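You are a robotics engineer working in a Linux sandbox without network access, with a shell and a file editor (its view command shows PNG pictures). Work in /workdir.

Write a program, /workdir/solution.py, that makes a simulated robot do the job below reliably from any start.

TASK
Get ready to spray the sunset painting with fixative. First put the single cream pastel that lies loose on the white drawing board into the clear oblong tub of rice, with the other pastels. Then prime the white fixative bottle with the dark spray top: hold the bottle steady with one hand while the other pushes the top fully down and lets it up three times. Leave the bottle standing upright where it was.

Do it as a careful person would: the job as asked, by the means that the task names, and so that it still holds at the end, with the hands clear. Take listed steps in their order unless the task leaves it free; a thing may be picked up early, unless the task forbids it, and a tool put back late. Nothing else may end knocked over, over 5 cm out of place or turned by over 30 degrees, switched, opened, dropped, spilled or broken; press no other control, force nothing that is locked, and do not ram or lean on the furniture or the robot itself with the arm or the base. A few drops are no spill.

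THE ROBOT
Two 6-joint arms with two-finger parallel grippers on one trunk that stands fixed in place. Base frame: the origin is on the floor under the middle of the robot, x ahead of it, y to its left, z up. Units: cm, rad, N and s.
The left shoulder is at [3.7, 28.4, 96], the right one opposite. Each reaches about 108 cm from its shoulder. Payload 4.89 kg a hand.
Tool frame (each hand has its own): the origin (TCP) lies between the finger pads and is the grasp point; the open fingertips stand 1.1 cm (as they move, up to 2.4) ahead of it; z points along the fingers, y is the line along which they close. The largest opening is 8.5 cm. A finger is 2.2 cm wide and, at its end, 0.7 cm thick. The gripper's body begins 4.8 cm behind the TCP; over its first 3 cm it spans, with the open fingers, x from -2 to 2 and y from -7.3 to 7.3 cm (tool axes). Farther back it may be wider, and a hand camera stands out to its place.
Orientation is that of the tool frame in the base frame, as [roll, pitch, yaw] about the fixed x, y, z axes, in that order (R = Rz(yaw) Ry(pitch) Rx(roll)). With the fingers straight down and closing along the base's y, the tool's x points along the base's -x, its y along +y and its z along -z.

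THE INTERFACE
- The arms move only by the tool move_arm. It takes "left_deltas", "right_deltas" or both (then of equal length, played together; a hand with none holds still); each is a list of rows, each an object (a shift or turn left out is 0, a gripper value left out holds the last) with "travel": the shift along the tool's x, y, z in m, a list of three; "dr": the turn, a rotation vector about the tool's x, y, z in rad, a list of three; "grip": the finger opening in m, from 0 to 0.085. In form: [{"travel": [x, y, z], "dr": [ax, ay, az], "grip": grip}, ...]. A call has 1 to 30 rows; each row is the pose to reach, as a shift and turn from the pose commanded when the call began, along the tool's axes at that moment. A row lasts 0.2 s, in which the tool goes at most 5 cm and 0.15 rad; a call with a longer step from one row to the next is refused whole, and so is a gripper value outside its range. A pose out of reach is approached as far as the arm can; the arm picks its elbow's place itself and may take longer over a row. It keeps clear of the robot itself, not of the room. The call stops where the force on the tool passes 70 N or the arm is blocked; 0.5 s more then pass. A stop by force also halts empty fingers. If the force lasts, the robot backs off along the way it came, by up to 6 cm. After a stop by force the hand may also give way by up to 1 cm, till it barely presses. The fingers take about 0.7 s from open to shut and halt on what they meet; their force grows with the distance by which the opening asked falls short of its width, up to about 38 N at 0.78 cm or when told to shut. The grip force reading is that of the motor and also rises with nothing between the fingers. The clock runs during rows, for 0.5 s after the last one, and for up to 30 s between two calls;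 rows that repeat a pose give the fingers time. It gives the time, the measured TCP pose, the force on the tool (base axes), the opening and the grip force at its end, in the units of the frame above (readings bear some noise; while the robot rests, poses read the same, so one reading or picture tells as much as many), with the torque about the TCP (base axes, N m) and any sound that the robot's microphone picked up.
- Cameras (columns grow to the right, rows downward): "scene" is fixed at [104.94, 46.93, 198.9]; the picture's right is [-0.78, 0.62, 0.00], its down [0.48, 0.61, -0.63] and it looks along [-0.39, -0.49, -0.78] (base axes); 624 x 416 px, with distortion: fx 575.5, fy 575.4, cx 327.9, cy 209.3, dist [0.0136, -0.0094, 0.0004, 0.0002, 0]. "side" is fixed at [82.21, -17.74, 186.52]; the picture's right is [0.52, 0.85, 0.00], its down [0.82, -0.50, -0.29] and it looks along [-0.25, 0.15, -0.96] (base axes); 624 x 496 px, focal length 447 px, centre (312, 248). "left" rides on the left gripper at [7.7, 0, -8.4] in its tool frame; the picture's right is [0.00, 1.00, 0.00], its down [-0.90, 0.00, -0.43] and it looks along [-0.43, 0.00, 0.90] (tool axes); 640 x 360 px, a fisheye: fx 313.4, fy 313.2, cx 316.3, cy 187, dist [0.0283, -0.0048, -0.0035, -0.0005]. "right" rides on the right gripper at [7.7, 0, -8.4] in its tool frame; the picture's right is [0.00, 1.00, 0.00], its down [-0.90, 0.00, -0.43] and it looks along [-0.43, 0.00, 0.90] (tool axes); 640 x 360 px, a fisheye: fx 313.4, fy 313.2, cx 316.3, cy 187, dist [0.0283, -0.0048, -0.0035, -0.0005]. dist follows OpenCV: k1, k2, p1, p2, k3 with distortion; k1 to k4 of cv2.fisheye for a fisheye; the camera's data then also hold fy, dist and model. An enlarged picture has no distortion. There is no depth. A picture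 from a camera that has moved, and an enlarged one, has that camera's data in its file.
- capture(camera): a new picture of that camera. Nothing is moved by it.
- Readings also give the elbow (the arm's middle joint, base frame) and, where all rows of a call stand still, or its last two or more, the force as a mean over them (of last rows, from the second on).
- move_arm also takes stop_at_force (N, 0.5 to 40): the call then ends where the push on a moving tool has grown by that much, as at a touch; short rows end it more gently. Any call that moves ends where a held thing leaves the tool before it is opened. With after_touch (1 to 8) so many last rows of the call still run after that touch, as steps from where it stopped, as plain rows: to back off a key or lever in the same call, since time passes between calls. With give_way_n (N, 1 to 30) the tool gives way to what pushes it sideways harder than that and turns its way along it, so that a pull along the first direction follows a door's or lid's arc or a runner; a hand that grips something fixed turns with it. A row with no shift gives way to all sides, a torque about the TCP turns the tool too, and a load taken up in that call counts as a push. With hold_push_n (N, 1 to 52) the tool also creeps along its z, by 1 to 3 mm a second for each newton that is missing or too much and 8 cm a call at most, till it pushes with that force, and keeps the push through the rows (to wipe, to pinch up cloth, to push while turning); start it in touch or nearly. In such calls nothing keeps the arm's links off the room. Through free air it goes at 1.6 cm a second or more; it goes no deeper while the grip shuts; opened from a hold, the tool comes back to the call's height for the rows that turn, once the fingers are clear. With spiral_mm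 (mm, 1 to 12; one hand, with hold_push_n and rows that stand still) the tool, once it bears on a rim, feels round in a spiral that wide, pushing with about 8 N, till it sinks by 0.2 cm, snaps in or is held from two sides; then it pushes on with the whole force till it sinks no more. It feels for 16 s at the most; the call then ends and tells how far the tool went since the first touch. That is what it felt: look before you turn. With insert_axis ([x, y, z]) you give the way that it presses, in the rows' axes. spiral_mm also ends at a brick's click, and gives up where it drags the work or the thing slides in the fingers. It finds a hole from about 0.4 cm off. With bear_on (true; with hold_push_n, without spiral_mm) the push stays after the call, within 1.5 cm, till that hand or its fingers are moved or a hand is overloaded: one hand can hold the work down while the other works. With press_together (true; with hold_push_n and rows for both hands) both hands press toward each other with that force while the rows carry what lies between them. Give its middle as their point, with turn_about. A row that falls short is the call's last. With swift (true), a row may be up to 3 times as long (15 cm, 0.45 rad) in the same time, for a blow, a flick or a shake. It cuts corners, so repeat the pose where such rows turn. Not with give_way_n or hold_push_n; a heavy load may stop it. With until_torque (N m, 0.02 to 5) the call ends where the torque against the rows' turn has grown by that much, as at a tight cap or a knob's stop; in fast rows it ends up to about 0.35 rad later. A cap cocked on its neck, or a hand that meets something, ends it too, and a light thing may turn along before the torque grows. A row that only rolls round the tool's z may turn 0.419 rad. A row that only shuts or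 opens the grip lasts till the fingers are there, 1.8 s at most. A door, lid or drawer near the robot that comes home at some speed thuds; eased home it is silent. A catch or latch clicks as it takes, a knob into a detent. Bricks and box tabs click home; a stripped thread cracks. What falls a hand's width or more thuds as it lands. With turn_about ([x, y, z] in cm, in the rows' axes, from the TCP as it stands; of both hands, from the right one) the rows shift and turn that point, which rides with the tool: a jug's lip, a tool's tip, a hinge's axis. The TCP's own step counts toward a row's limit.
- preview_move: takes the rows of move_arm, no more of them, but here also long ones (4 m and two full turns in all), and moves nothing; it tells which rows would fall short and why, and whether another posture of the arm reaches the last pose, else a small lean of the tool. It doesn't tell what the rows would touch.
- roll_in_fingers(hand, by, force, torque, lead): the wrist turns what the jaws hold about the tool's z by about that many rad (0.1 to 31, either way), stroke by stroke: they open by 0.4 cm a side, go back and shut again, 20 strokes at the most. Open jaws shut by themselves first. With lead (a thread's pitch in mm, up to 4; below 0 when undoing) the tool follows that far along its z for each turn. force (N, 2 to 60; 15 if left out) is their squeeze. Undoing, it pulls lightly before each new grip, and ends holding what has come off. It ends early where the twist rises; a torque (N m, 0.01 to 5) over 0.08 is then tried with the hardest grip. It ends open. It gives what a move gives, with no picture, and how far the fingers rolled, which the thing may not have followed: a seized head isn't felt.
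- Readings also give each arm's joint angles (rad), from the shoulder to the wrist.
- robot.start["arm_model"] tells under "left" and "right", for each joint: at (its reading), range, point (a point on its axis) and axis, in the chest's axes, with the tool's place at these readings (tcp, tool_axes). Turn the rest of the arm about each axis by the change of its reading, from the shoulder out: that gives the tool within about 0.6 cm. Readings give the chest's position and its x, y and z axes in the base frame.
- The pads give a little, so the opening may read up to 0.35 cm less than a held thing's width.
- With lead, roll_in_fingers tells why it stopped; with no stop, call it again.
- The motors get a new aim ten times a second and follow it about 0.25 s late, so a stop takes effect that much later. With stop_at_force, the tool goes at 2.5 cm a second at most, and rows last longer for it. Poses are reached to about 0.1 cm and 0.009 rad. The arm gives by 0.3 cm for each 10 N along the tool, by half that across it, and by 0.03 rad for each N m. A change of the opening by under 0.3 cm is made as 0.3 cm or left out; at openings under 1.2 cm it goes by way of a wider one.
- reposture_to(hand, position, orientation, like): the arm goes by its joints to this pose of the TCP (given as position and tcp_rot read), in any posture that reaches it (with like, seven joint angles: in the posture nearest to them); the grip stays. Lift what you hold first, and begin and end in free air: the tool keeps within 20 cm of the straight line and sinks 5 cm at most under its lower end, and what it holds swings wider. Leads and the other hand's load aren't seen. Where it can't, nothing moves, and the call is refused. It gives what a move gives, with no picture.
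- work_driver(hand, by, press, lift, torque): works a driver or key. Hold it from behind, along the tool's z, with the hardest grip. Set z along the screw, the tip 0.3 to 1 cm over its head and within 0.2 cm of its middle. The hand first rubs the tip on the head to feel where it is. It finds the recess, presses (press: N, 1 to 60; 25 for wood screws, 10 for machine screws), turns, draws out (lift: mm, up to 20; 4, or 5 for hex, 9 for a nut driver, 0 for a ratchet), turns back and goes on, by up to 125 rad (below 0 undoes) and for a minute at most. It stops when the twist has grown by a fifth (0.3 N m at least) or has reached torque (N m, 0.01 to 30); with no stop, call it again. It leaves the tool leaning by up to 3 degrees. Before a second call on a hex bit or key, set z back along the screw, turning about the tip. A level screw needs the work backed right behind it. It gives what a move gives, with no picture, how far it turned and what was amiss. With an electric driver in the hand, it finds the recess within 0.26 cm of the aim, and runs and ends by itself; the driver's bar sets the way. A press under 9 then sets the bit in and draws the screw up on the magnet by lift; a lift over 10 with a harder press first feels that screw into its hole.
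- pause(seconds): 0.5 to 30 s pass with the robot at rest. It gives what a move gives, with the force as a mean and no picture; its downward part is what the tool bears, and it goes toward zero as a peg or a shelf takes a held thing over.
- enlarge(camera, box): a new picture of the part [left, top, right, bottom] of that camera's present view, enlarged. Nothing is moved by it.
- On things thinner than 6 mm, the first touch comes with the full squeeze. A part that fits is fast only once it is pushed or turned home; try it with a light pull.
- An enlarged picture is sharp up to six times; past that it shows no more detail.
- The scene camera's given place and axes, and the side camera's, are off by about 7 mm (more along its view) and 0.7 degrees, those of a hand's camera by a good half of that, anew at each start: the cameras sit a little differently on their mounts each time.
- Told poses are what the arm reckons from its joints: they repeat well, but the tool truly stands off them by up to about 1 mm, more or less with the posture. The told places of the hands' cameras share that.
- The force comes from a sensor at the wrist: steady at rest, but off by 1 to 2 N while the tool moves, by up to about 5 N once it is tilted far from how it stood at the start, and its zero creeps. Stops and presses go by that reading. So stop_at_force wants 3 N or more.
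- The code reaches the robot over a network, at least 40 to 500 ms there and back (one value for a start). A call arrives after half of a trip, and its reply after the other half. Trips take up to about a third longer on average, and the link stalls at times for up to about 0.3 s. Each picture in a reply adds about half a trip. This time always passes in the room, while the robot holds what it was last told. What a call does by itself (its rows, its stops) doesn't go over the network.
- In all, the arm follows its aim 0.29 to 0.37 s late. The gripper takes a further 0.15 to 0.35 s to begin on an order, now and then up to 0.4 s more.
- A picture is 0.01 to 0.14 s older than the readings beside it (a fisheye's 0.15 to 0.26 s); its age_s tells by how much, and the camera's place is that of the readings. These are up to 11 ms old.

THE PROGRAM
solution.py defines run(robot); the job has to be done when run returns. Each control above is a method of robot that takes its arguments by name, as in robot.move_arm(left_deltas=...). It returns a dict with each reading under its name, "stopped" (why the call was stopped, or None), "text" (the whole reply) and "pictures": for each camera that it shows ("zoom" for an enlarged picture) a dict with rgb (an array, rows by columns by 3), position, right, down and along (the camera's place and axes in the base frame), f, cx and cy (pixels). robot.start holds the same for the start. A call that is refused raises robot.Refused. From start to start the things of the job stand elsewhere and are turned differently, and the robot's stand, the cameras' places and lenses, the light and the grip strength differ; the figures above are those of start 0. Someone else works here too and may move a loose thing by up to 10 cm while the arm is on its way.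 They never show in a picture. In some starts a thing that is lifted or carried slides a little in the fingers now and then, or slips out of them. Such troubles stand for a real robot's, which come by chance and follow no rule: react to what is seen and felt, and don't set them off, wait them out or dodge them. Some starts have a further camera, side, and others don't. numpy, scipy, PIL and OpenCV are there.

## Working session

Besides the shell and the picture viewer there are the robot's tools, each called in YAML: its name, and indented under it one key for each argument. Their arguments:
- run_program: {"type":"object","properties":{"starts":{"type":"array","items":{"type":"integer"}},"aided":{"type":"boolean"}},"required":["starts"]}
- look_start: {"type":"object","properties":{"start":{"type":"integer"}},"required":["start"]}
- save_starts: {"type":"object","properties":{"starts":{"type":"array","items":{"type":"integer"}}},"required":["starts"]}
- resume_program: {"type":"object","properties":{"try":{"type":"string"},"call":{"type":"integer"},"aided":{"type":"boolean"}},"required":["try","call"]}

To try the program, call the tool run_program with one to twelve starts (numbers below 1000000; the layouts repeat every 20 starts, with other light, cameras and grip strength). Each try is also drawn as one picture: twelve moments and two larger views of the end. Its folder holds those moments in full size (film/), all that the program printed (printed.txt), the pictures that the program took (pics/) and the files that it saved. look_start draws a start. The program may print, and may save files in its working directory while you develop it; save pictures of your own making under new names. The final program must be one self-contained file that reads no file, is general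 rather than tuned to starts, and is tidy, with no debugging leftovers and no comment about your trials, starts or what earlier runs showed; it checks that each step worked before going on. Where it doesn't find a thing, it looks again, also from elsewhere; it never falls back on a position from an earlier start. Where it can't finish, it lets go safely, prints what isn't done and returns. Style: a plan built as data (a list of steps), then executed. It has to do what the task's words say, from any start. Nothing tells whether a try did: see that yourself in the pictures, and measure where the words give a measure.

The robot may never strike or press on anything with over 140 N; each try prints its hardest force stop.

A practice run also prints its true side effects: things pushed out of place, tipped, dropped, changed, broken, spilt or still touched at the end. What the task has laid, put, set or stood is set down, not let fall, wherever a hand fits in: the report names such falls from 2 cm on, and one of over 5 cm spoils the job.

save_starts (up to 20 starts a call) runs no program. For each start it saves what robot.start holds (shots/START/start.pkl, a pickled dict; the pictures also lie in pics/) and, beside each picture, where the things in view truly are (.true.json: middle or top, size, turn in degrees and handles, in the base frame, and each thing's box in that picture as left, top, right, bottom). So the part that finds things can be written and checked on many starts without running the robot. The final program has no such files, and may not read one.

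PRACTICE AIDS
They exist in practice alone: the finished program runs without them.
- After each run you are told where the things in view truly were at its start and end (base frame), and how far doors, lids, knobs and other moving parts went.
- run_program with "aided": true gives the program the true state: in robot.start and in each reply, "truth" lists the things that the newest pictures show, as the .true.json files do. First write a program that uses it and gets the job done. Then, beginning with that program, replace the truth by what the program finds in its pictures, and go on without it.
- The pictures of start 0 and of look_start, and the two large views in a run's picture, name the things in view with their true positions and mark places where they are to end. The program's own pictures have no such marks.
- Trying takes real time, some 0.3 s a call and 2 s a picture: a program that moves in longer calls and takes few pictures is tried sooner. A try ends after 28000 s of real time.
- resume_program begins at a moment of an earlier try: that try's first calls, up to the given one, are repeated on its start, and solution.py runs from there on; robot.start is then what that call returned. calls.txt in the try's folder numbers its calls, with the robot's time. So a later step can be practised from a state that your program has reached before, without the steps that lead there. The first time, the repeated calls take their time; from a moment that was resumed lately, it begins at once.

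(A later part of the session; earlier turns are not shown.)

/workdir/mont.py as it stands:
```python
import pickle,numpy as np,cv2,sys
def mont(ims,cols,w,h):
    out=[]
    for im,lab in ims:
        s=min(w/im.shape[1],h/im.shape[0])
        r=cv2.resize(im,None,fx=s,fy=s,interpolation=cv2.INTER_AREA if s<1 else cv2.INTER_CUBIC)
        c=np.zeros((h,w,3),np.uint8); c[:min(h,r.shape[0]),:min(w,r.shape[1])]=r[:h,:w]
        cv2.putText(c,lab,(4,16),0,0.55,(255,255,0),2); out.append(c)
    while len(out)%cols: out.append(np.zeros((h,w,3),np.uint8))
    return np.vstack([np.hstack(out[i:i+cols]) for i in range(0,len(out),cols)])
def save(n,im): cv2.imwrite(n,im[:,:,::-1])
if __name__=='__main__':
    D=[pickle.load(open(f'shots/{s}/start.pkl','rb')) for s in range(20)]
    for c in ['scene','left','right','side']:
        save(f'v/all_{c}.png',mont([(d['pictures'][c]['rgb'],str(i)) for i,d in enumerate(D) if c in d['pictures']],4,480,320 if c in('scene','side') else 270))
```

View /workdir/v/all_scene.png

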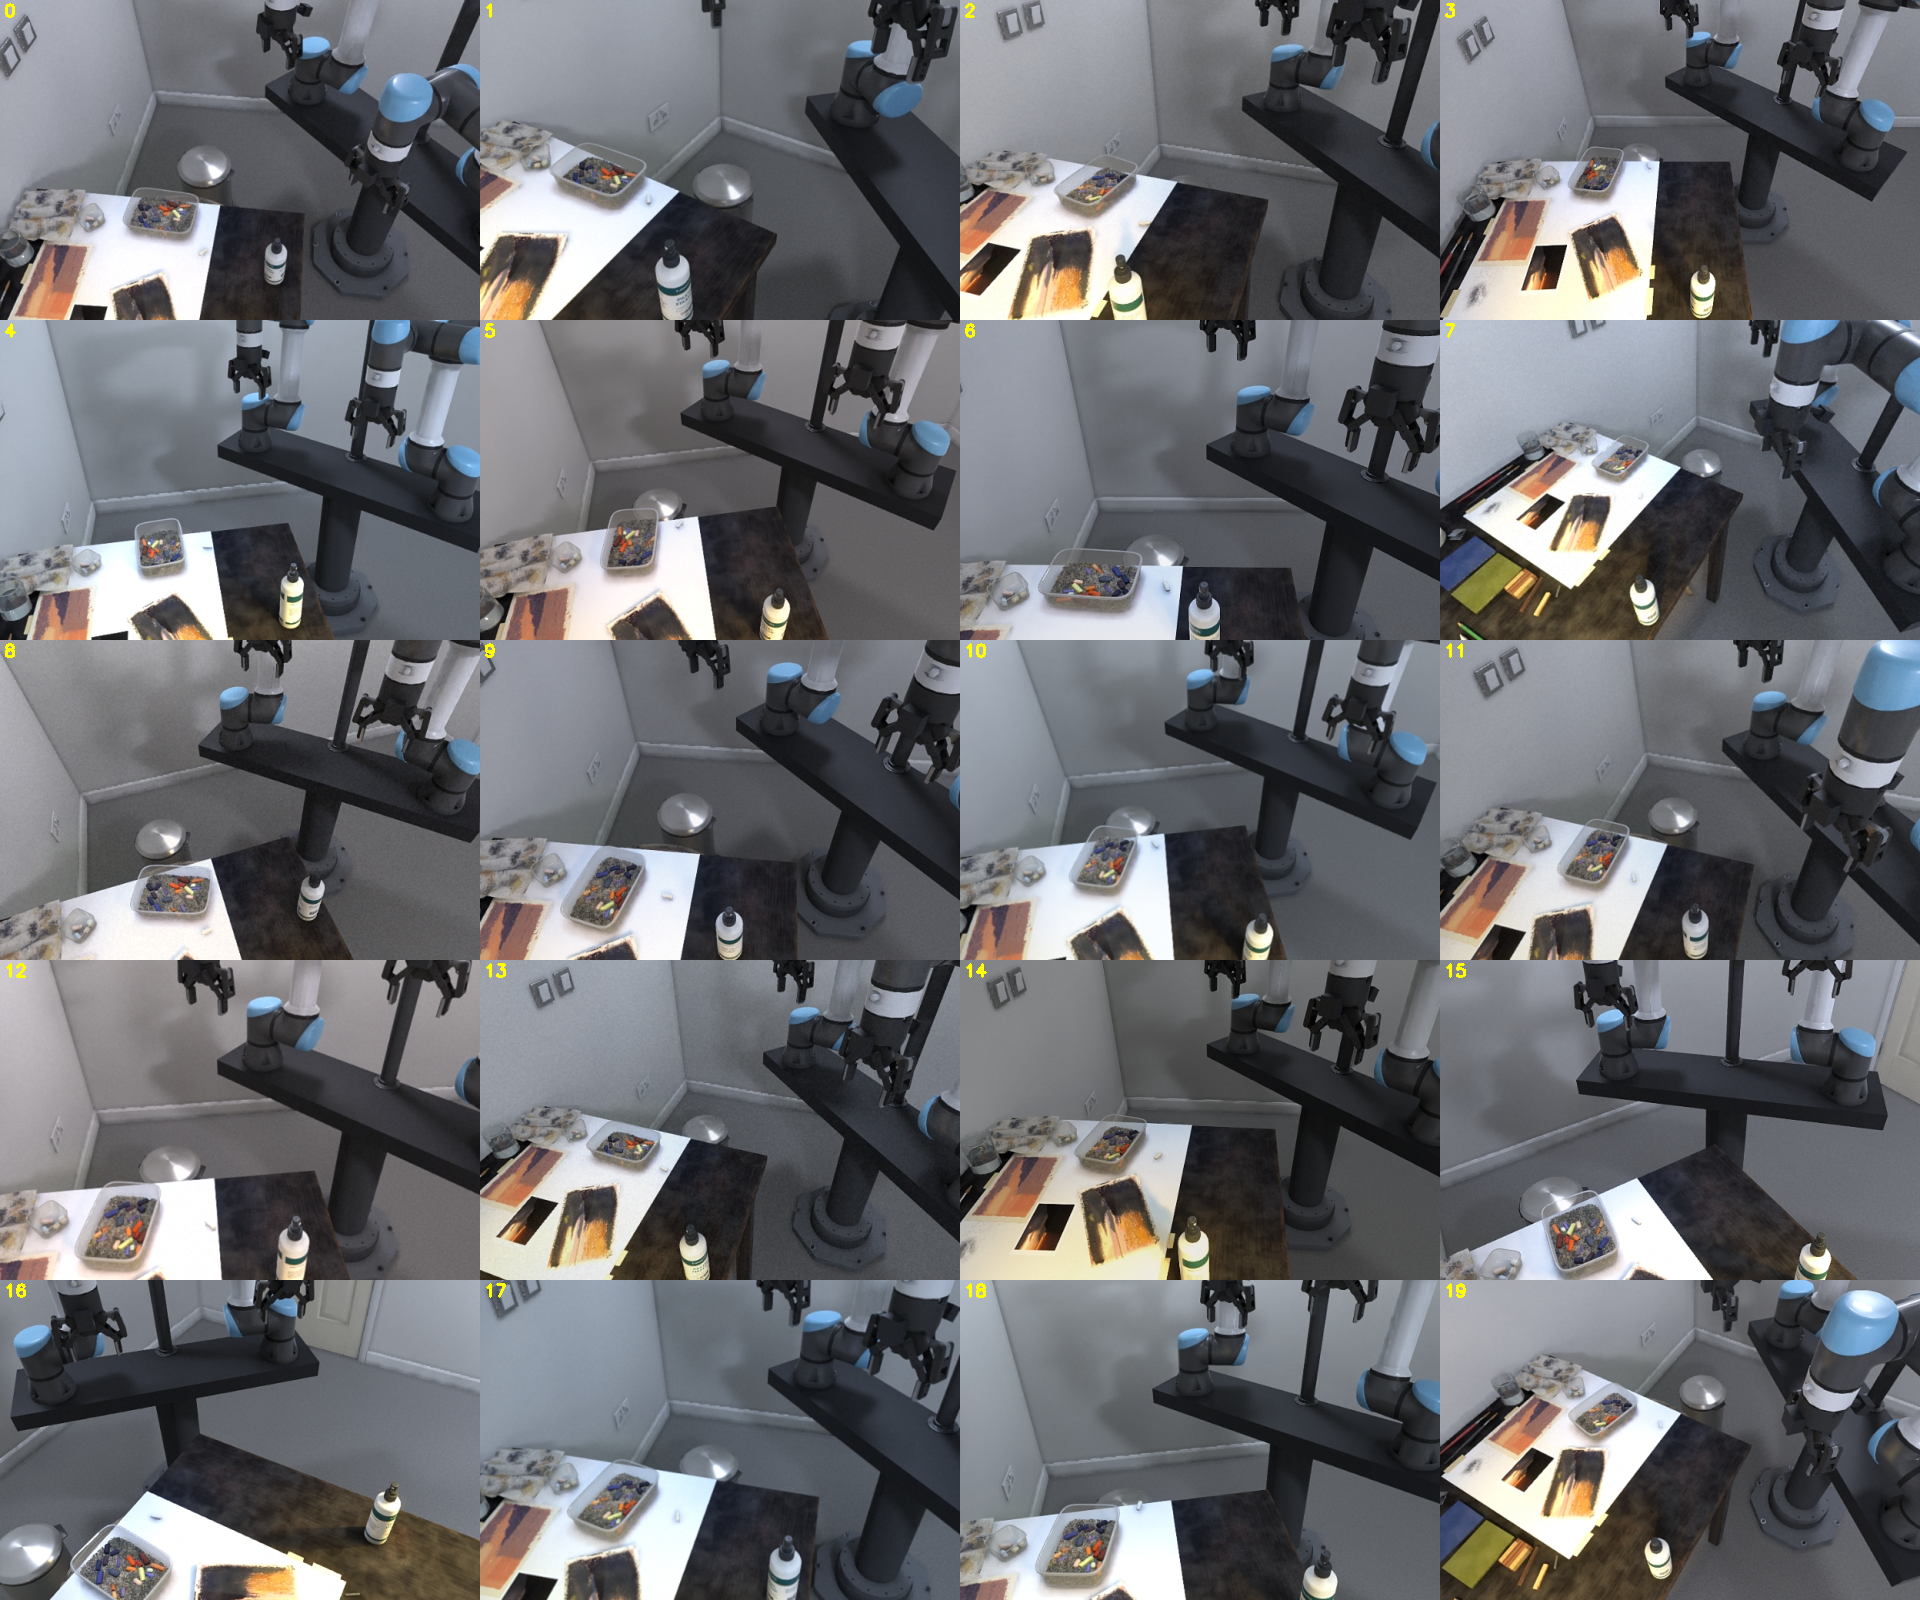

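View /workdir/v/all_side.png

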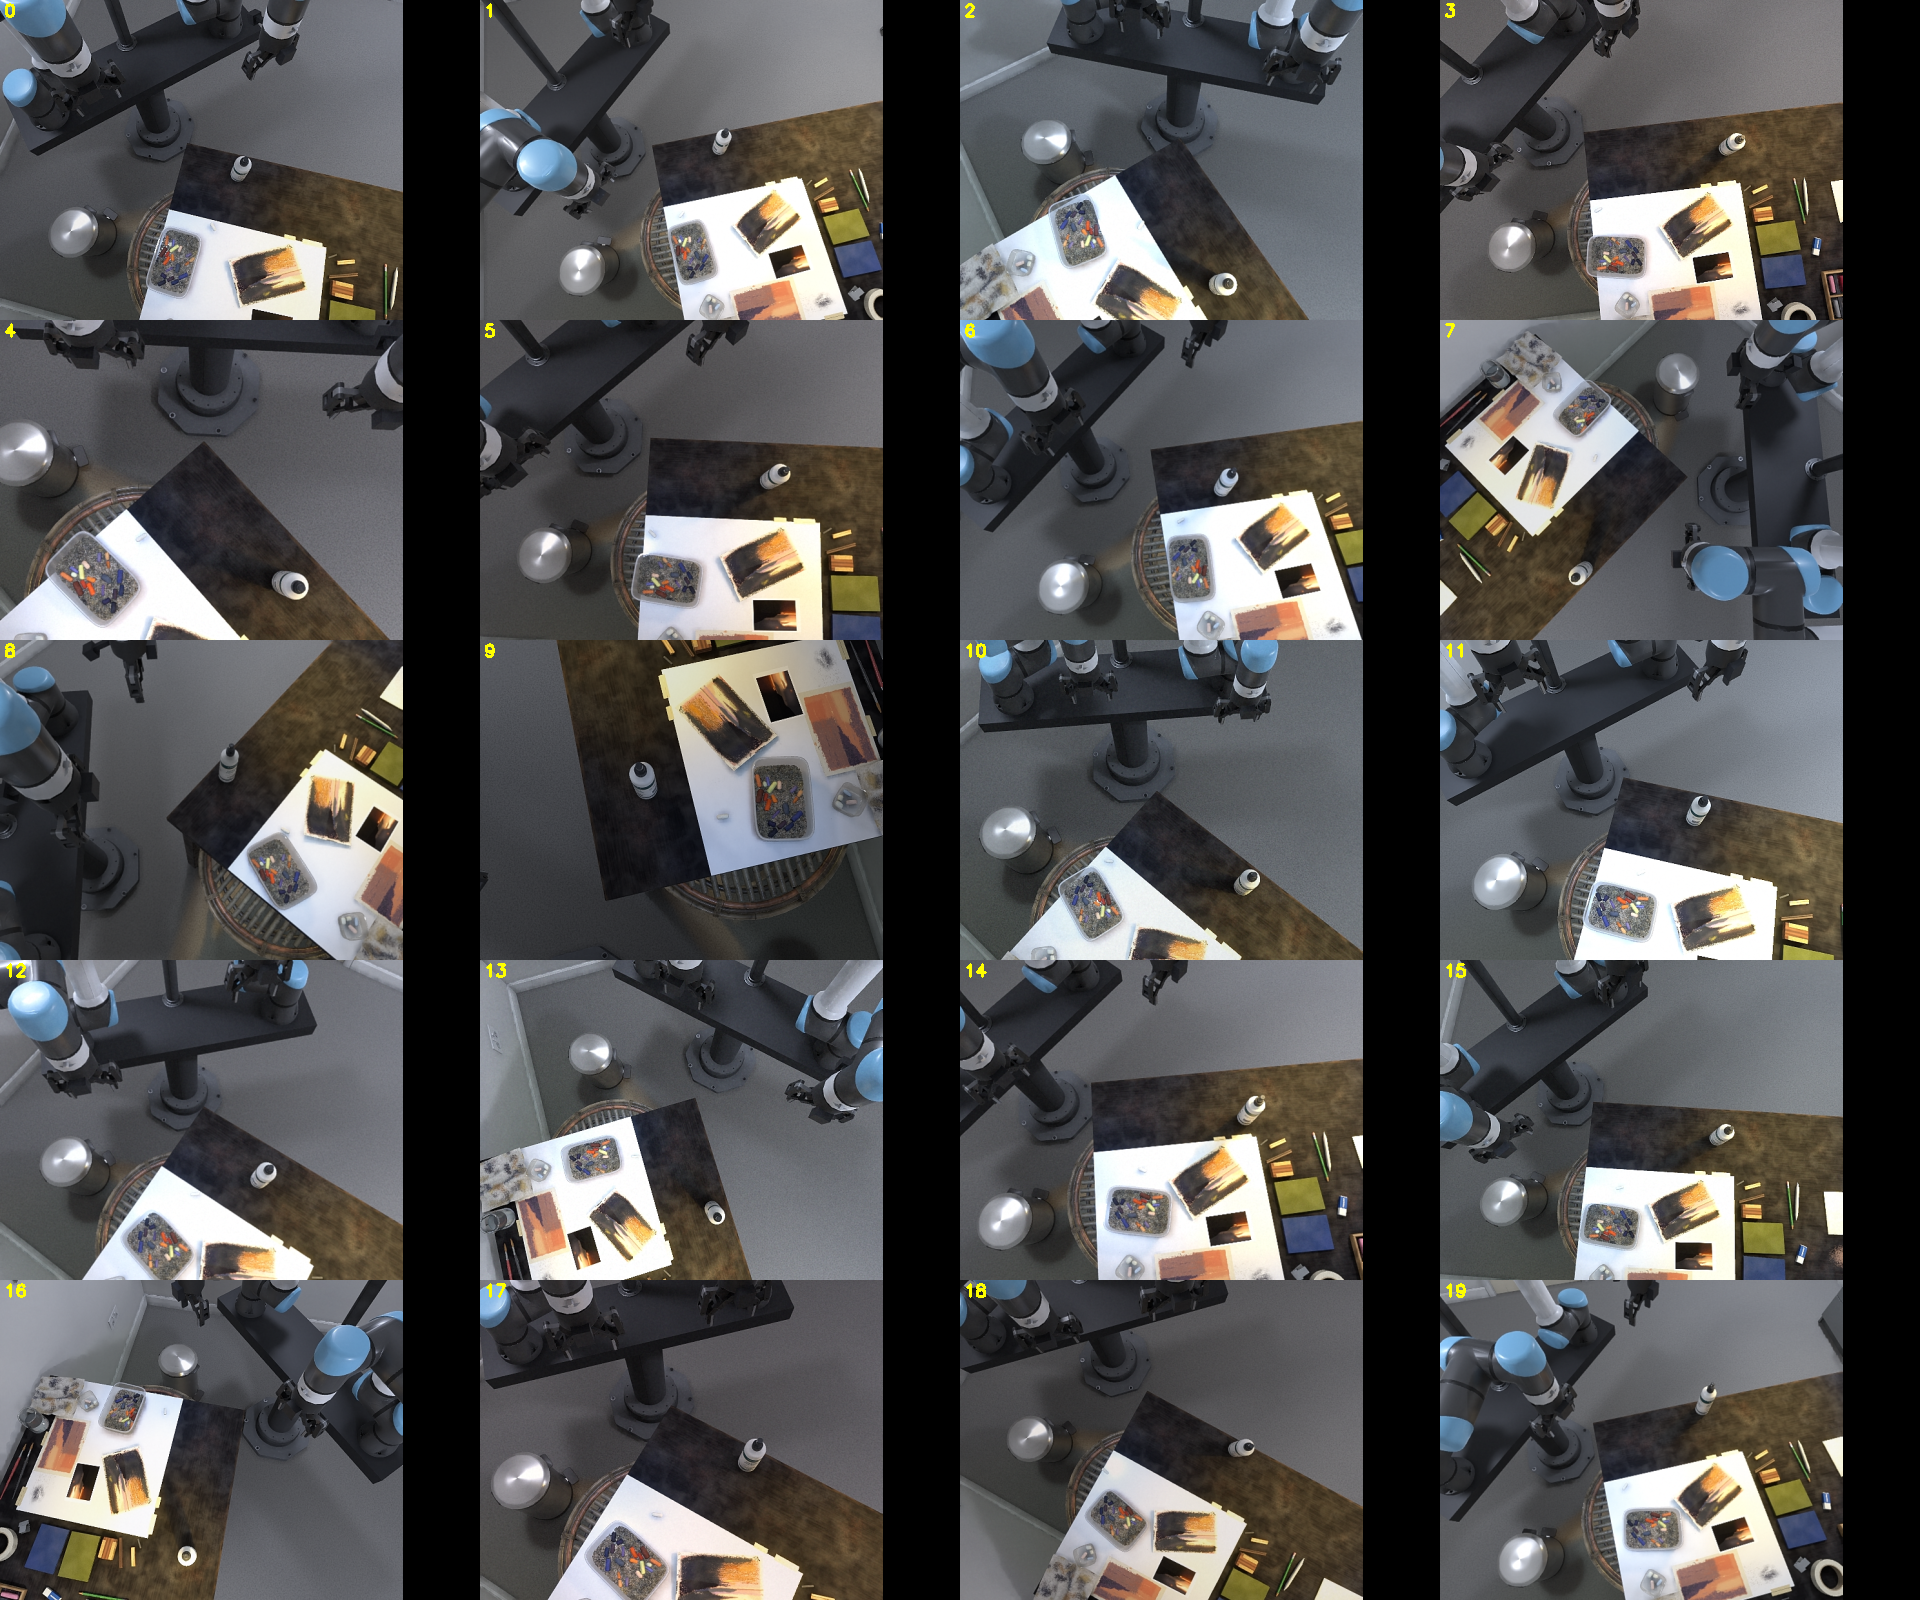

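View /workdir/v/all_right.png

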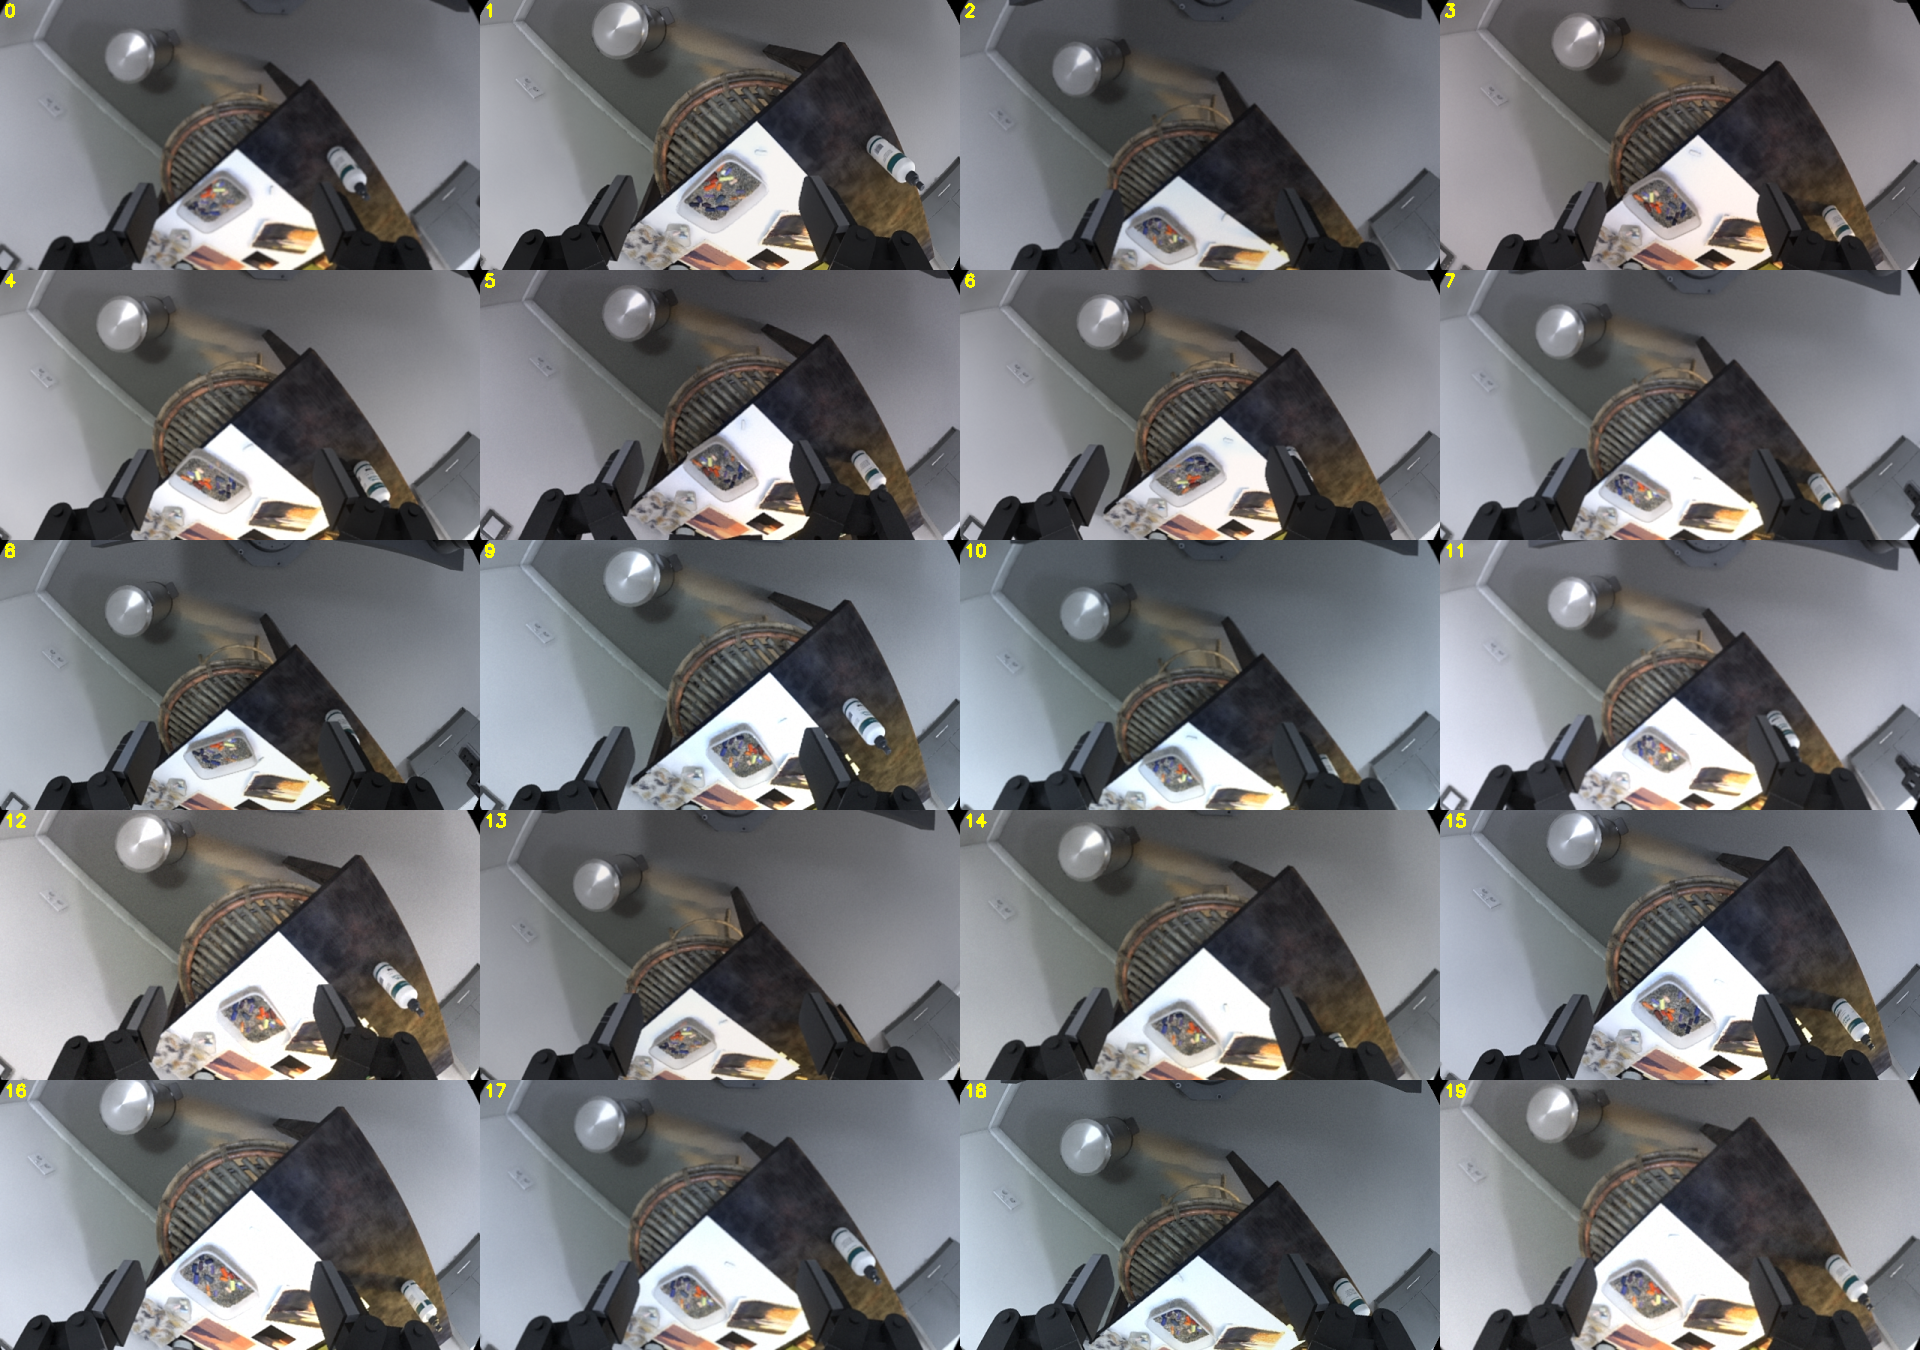

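```bash
cd /workdir; cat > geo.py <<'E'
import numpy as np,cv2
def project(pic,P):
    d=np.asarray(P,float)-pic['position']
    x,y,z=d@pic['right'],d@pic['down'],d@pic['along']
    k=pic.get('dist'); m=pic.get('model')
    if m=='fisheye':
        r=np.hypot(x,y)+1e-9; t=np.arctan2(r,z); t2=t*t
        s=t*(1+t2*(k[0]+t2*(k[1]+t2*(k[2]+t2*k[3]))))/r
        u,v=x*s,y*s; ok=t<1.25
    else:
        ok=z>1; z=np.where(ok,z,1); u,v=x/z,y/z
        if k is not None:
            r2=u*u+v*v; ok=ok&(r2<2); s=1+r2*(k[0]+r2*(k[1]+r2*k[4]))
            u,v=u*s+2*k[2]*u*v+k[3]*(r2+2*u*u),v*s+k[2]*(r2+2*v*v)+2*k[3]*u*v
    U=pic['f']*u+pic['cx']; V=pic.get('fy',pic['f'])*v+pic['cy']
    return np.where(ok,U,-1e4),np.where(ok,V,-1e4)
def ortho(pic,x0,x1,y0,y1,z,res):
    xs=np.arange(x1,x0,-res); ys=np.arange(y1,y0,-res)
    X,Y=np.meshgrid(xs,ys,indexing='ij')
    U,V=project(pic,np.dstack([X,Y,np.full_like(X,z)]))
    return cv2.remap(pic['rgb'],U.astype('f4'),V.astype('f4'),cv2.INTER_LINEAR)
E
cat > o1.py <<'E'
import pickle,json,glob
from geo import *; from mont import *
ims=[]
for s in range(20):
    d=pickle.load(open(f'shots/{s}/start.pkl','rb'))
    im=ortho(d['pictures']['side'],35,125,-55,65,80.1,0.3)
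    for x in range(40,125,20): cv2.line(im,(0,int((125-x)/.3)),(8,int((125-x)/.3)),(0,255,0),1)
    for y in range(-40,65,20): cv2.line(im,(int((65-y)/.3),292),(int((65-y)/.3),300),(0,255,0),1)
    for r in (83,97): cv2.circle(im,(int((65+42)/.3),int((125-6)/.3)),int(r/.3),(255,0,0),1)
    for t in json.load(open(f'shots/{s}/pics/000_side.true.json'))['things']:
        c=t['centre']; cv2.circle(im,(int((65-c[1])/.3),int((125-c[0])/.3)),9,(255,0,255),1)
    ims.append((im,str(s)))
save('v/ortho.png',mont(ims,4,400,300))
E
python3 o1.py
```

```text
(no output)
```

View /workdir/v/ortho.png

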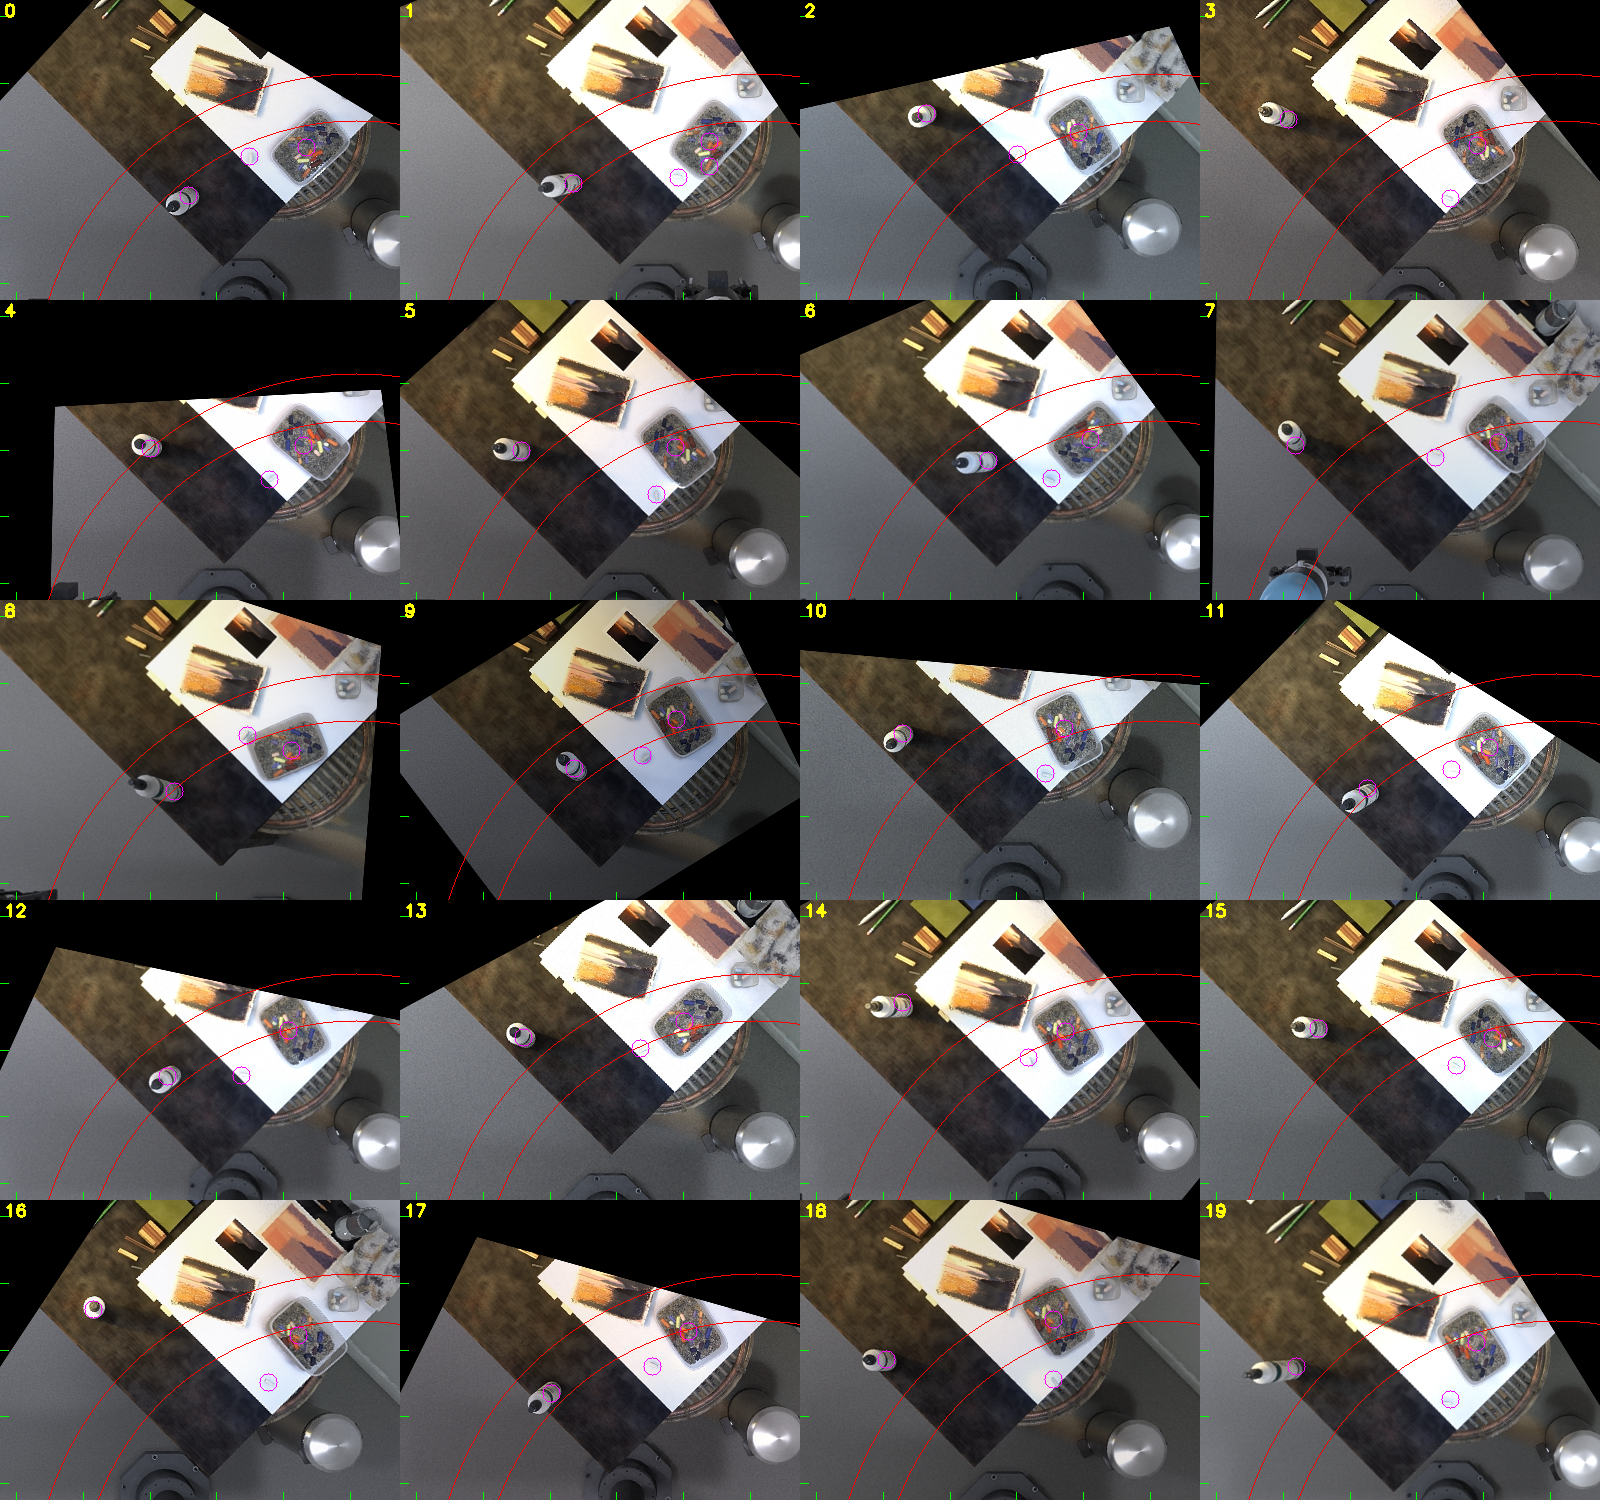

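```bash
cd /workdir; cat > lib0.py <<'E'
import numpy as np, cv2, pickle
from scipy.spatial.transform import Rotation as Rot
def frame(heading,tilt,spin=0.):
    return (Rot.from_euler('z',heading)*Rot.from_euler('y',np.pi-tilt)*Rot.from_euler('z',spin)).as_matrix()
class Rig:
    def __init__(s,robot): s.r=robot; s.last=robot.start; s.n=0; s.truth={}; s.note(robot.start)
    def note(s,o):
        for t in o.get('truth',[]) or []:
            if isinstance(t,dict) and 'name' in t: s.truth[t['name']]=t
    def pose(s,h): return np.array(s.last[h+'_position'],float),Rot.from_euler('xyz',s.last[h+'_tcp_rot']).as_matrix()
    def go(s,h,p,R=None,grip=None,step=4.,turn=.13,hold=0,**kw):
        while True:
            p0,R0=s.pose(h); R1=R0 if R is None else R
            d=R0.T@(np.array(p,float)-p0); w=Rot.from_matrix(R0.T@R1).as_rotvec()
            n=int(max(1,np.ceil(np.linalg.norm(d)/step),np.ceil(np.linalg.norm(w)/turn)))
            rows=[dict(travel=list(d*(i+1)/n/100),dr=list(w*(i+1)/n)) for i in range(min(n,30))]
            rows=(rows+[dict(rows[-1]) for _ in range(hold)])[:30]
            if grip is not None:
                for r in rows: r['grip']=grip/100
            s.last=s.r.move_arm(**{h+'_deltas':rows},**kw); s.note(s.last)
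            if n<=30 or s.last['stopped']: return s.last
    def keep(s,name,pic):
        pickle.dump(dict(pic=pic,truth=s.truth),open(name+'.pkl','wb'))
E
cat lib0.py > solution.py; cat >> solution.py <<'E'
exec(open('/workdir/geo.py').read()) if False else None
E
cat lib0.py geo.py > solution.py; cat >> solution.py <<'E'
def zoom(g,cam,pic,P,half,name):
    u,v=project(pic,P); o=g.r.enlarge(camera=cam,box=[int(u-half),int(v-half*.75),int(u+half),int(v+half*.75)])
    z=o['pictures']['zoom']; print(name,{k:(v if k!='rgb' else v.shape) for k,v in z.items()},list(o)); g.keep(name,z)
def run(robot):
    g=Rig(robot); print(robot.start['truth'])
    T=dict(g.truth)
    P=np.array(T['cream pastel']['centre']); U=np.array(T['rice tub']['centre']); B=np.array(T['fixative bottle']['centre'])
    zoom(g,'scene',robot.start['pictures']['scene'],P,50,'scene_p')
    hd=np.arctan2(P[1]+42,P[0]-6)
    o=g.go('right',[72,-15,112],frame(0,0)); print(o['text'],list(o['pictures']))
    g.keep('r_survey',robot.capture(camera='right')['pictures']['right'])
    for z in (96,87):
        o=g.go('right',[P[0],P[1],z],frame(0,0)); print(o['right_position'],o['stopped'])
        pic=robot.capture(camera='right')['pictures']['right']; g.keep(f'r_p{z}',pic)
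        zoom(g,'right',pic,P,70,f'r_p{z}z')
    g.go('right',[P[0],P[1],97])
    o=g.go('right',[U[0]-2,U[1],97],frame(0,0.1)); print(o['right_position'],o['stopped'])
    pic=robot.capture(camera='right')['pictures']['right']; g.keep(f'r_tub',pic)
    zoom(g,'right',pic,U,170,'r_tubz')
    hd=np.arctan2(B[1]-29,B[0]-6); u=np.array([np.cos(hd),np.sin(hd),0])
    R=frame(hd,np.radians(65))
    o=g.go('left',B-u*17+[0,0,15],R); print(o['text'])
    pic=robot.capture(camera='left')['pictures']['left']; g.keep(f'l_b1',pic)
    o=g.go('left',B-R[:,2]*12,R); print(o['text'])
    pic=robot.capture(camera='left')['pictures']['left']; g.keep(f'l_b2',pic)
    zoom(g,'left',pic,B+[0,0,9],70,'l_b2z')
E
```

```text
(no output)
```

run_program:
  starts: [1]
  aided: true

```text
start 1: the program ran to its end; ended at 17 s after 18 calls; force stops 0; side effects: none; picture: runs/002_start1/film.png
truly, at the start (base frame, cm): cream pastel middle [71.9, -18.6, 80.7], turned -96.0 degrees; rice tub middle [82.5, -27.8, 82.8], turned -41.0 degrees; fixative bottle middle [70.1, 13.1, 89.0], turned -139.0 degrees; fixative pump middle [70.1, 13.1, 99.6], slid to -0.0 (shut 0.0, open 0.6); terracotta pastel middle [75.2, -27.9, 81.1], turned -31.0 degrees
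truly, at the end (base frame, cm): cream pastel middle [71.9, -18.6, 80.7], turned -96.0 degrees; rice tub middle [82.5, -27.8, 82.8], turned -41.0 degrees; fixative bottle middle [70.1, 13.1, 89.0], turned -139.0 degrees; fixative pump middle [70.1, 13.1, 99.6], slid to -0.0 (shut 0.0, open 0.6); orange pastel middle [81.2, -28.3, 81.1], turned 161.0 degrees; yellow pastel middle [78.7, -26.6, 81.1], turned -80.0 degrees; red pastel middle [79.5, -29.6, 81.0], turned -56.0 degrees; brown pastel middle [78.3, -30.5, 81.3], turned -58.0 degrees; vermilion pastel middle [81.3, -30.5, 81.1], turned -60.0 degrees; pink pastel middle [79.6, -24.8, 81.1], turned -46.0 degrees; pale green pastel middle [76.9, -27.3, 81.0], turned -29.0 degrees; slate grey pastel middle [85.0, -28.0, 81.3], turned -33.0 degrees; lavender pastel middle [76.9, -26.1, 81.0], turned -32.0 degrees; violet pastel middle [84.3, -30.8, 80.9], turned -87.0 degrees; terracotta pastel middle [75.2, -27.9, 81.1], turned -31.0 degrees; mauve pastel middle [82.8, -22.9, 81.0], turned -88.0 degrees
truly, parts that move: fixative pump slides from 0 (shut) to 6 (open) mm: -0 at the start, -0 to -0 on the way, -0 at the end
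,  0.4326]), 'along': array([ 0.4326,  0.0022, -0.9016]), 'f': 1392.1, 'cx': 316.4, 'cy': 266.4, 'age_s': 0.228, 'rgb': (640, 640, 3)} ['stopped', 'text', '4.44 times; it has an f, cx and cy of its own', 'truth', 'pictures']
[80.44, -27.91, 97.04] None
r_tubz {'position': array([ 71.86, -27.92, 104.64]), 'right': array([ 0.0021,  1.    , -0.0032]), 'down': array([ 8.559e-01, -1.000e-04,  5.171e-01]), 'along': array([ 0.5171, -0.0038, -0.8559]), 'f': 488.4, 'cx': 313.6, 'cy': 378.8, 'age_s': 0.207, 'rgb': (640, 640, 3)} ['stopped', 'text', '1.56 times; it has an f, cx and cy of its own', 'truth', 'pictures']
t: 14.5
left_position: [53.6, 17.21, 104.03]
left_tcp_rot: [-3.14, 1.133, 2.897]
left_contact_force: [-0.4, -0.7, 1.7]
left_moment: [0.1, 0.26, 0.14]
left_grip_width: 8.53
left_grip_force: 0.1
left_joint angles: [0.216, 0.106, 0.0, 2.466, 3.705, 1.545, -0.012]
left_elbow: [10.3, 40.3, 138.31]
right_position: [80.43, -27.87, 97.02]
right_tcp_rot: [-3.136, 0.098, 3.142]
right_contact_force: [0.0, -0.2, 0.0]
right_moment: [-0.02, -0.01, -0.03]
right_grip_width: 8.53
right_grip_force: 0.3
right_joint angles: [0.012, 0.614, 0.0, 1.229, 1.943, 1.576, 0.012]
right_elbow: [30.5, -41.01, 130.71]
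left joints allow a turn about the tool's z of: [2.967, -2.967]
chest position: [-0.0, -0.01, 96.0]
chest axes: [[1.0, 0.0, 0.0], [0.0, 1.0, 0.0], [0.0, 0.0, 1.0]]
t: 16.3
left_position: [59.58, 15.79, 94.1]
left_tcp_rot: [-3.14, 1.134, 2.899]
left_contact_force: [-1.1, -0.7, 1.0]
left_moment: [0.08, 0.14, 0.19]
left_grip_width: 8.53
left_grip_force: 0.0
left_joint angles: [0.218, 0.517, 0.0, 2.346, 3.997, 1.546, -0.01]
left_elbow: [26.4, 36.79, 132.9]
right_position: [80.44, -27.85, 96.97]
right_tcp_rot: [-3.136, 0.098, 3.142]
right_contact_force: [-0.1, 0.0, 0.0]
right_moment: [-0.02, -0.02, 0.01]
right_grip_width: 8.53
right_grip_force: 0.1
right_joint angles: [0.012, 0.616, 0.0, 1.229, 1.943, 1.576, 0.012]
right_elbow: [30.5, -41.01, 130.71]
left joints allow a turn about the tool's z of: [2.967, -2.967]
chest position: [-0.0, -0.02, 96.0]
chest axes: [[1.0, -0.0001, 0.0], [0.0001, 1.0, 0.0001], [0.0, -0.0001, 1.0]]
l_b2z {'position': array([49.06, 18.33, 90.75]), 'right': array([2.431e-01, 9.701e-01, 5.000e-04]), 'down': array([-0.0091,  0.0018,  1.    ]), 'along': array([ 0.9699, -0.243 ,  0.0093]), 'f': 1308.2, 'cx': 316.6, 'cy': -118.0, 'age_s': 0.239, 'rgb': (640, 640, 3)} ['stopped', 'text', '4.17 times; it has an f, cx and cy of its own', 'truth', 'pictures']
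```

```bash
cd /workdir; ls runs/002_start1 runs/002_start1/pics; head -c 2500 runs/002_start1/printed.txt | tail -c 1500; cat runs/002_start1/calls.txt; cat > show.py <<'E'
import pickle,sys,glob
from mont import *
def load(f):
    return pickle.load(open(f,'rb'))
if __name__=='__main__':
    out,cols,w,h=sys.argv[1],int(sys.argv[2]),int(sys.argv[3]),int(sys.argv[4])
    save(out,mont([(load(f)['pic']['rgb'],f.split('/')[-2][-7:]+' '+f.split('/')[-1][:-4]) for f in sys.argv[5:]],cols,w,h))
E
R=runs/002_start1; python3 show.py v/a.png 3 640 400 $R/{r_survey,r_p96,r_p87,r_tub,l_b1,l_b2}.pkl;  python3 show.py v/b.png 3 560 560 $R/{scene_p,r_p96z,r_p87z,r_tubz,l_b2z}.pkl
```

```text
runs/002_start1:
calls.txt
film
film.png
l_b1.pkl
l_b2.pkl
l_b2z.pkl
pics
printed.txt
r_p87.pkl
r_p87z.pkl
r_p96.pkl
r_p96z.pkl
r_survey.pkl
r_tub.pkl
r_tubz.pkl
scene_p.pkl
solution.py

runs/002_start1/pics:
000_left.json
000_left.png
000_right.json
000_right.png
000_scene.json
000_scene.png
000_side.json
000_side.png
001_zoom.json
001_zoom.png
003_right.json
003_right.png
005_right.json
005_right.png
007_zoom.json
007_zoom.png
009_right.json
009_right.png
010_zoom.json
010_zoom.png
014_right.json
014_right.png
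015_zoom.json
015_zoom.png
017_left.json
017_left.png
020_left.json
020_left.png
021_zoom.json
021_zoom.png
text', '5.52 times; it has an f, cx and cy of its own', 'truth', 'pictures']
t: 2.6
left_position: [36.78, 12.33, 127.59]
left_tcp_rot: [-3.14, 0.0, 3.141]
left_contact_force: [-0.1, 0.5, 0.2]
left_moment: [-0.07, 0.0, 0.0]
left_grip_width: 8.53
left_grip_force: 0.0
left_joint angles: [0.447, -0.145, 0.0, 1.358, 1.213, 1.571, 0.447]
left_elbow: [0.2, 44.01, 138.13]
right_position: [72.04, -15.02, 112.01]
right_tcp_rot: [-3.142, 0.0, -3.141]
right_contact_force: [-0.1, -0.3, 0.2]
right_moment: [0.03, -0.04, 0.01]
right_grip_width: 8.53
right_grip_force: 0.1
right_joint angles: [0.199, 0.517, 0.0, 0.97, 1.487, 1.571, 0.199]
right_elbow: [26.39, -37.21, 133.0]
right joints allow a turn about the tool's z of: [2.793, -3.142]
chest position: [-0.01, -0.01, 96.0]
chest axes: [[1.0, 0.0001, 0.0001], [-0.0001, 1.0, 0.0], [-0.0001, 0.0, 1.0]] []
[71.85, -18.63, 95.97] None
r_p96z {'position': array([ 64.08, -18.72, 104.34]), 'right': array([0.0013, 1.    , 0.0028]), 'down': array([ 0.9015, -0.0024,  0.4326]), 'along': array([ 0.4326,  0.0019, -0.9015]), 'f': 1372.1, 'cx': 321.0, 'cy': 505.9, 'age_s': 0.2, 'rgb': (640, 640, 3)} ['stopped', 'text', '4.38 times; it has an f, cx and cy of its own', 'truth', 'pictures']
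[71.93, -18.63, 86.97] None
r_p87z {'position': array([ 64.16, -18.72,  95.37]), 'right': array([0.0015, 1.    , 0.0031]), 'down': array([ 0.9016, -0.0027,  0.4326]), 'along': array([ 0.4326,  0.0022, -0.9016]), 'f': 1392.1, 'cx': 316.4, 'cy': 266.4, 'age_s': 0.228, 'rgb': 1 0.2 s enlarge
2 2.6 s move_arm
3 2.8 s capture
4 4.8 s move_arm
5 5.1 s capture
6 5.4 s enlarge
7 7.0 s move_arm
8 7.3 s capture
9 7.7 s enlarge
10 9.3 s move_arm
11 11.0 s move_arm
12 11.3 s capture
13 11.7 s enlarge
14 14.5 s move_arm
15 14.7 s capture
16 16.3 s move_arm
17 16.5 s capture
18 16.9 s enlarge
```

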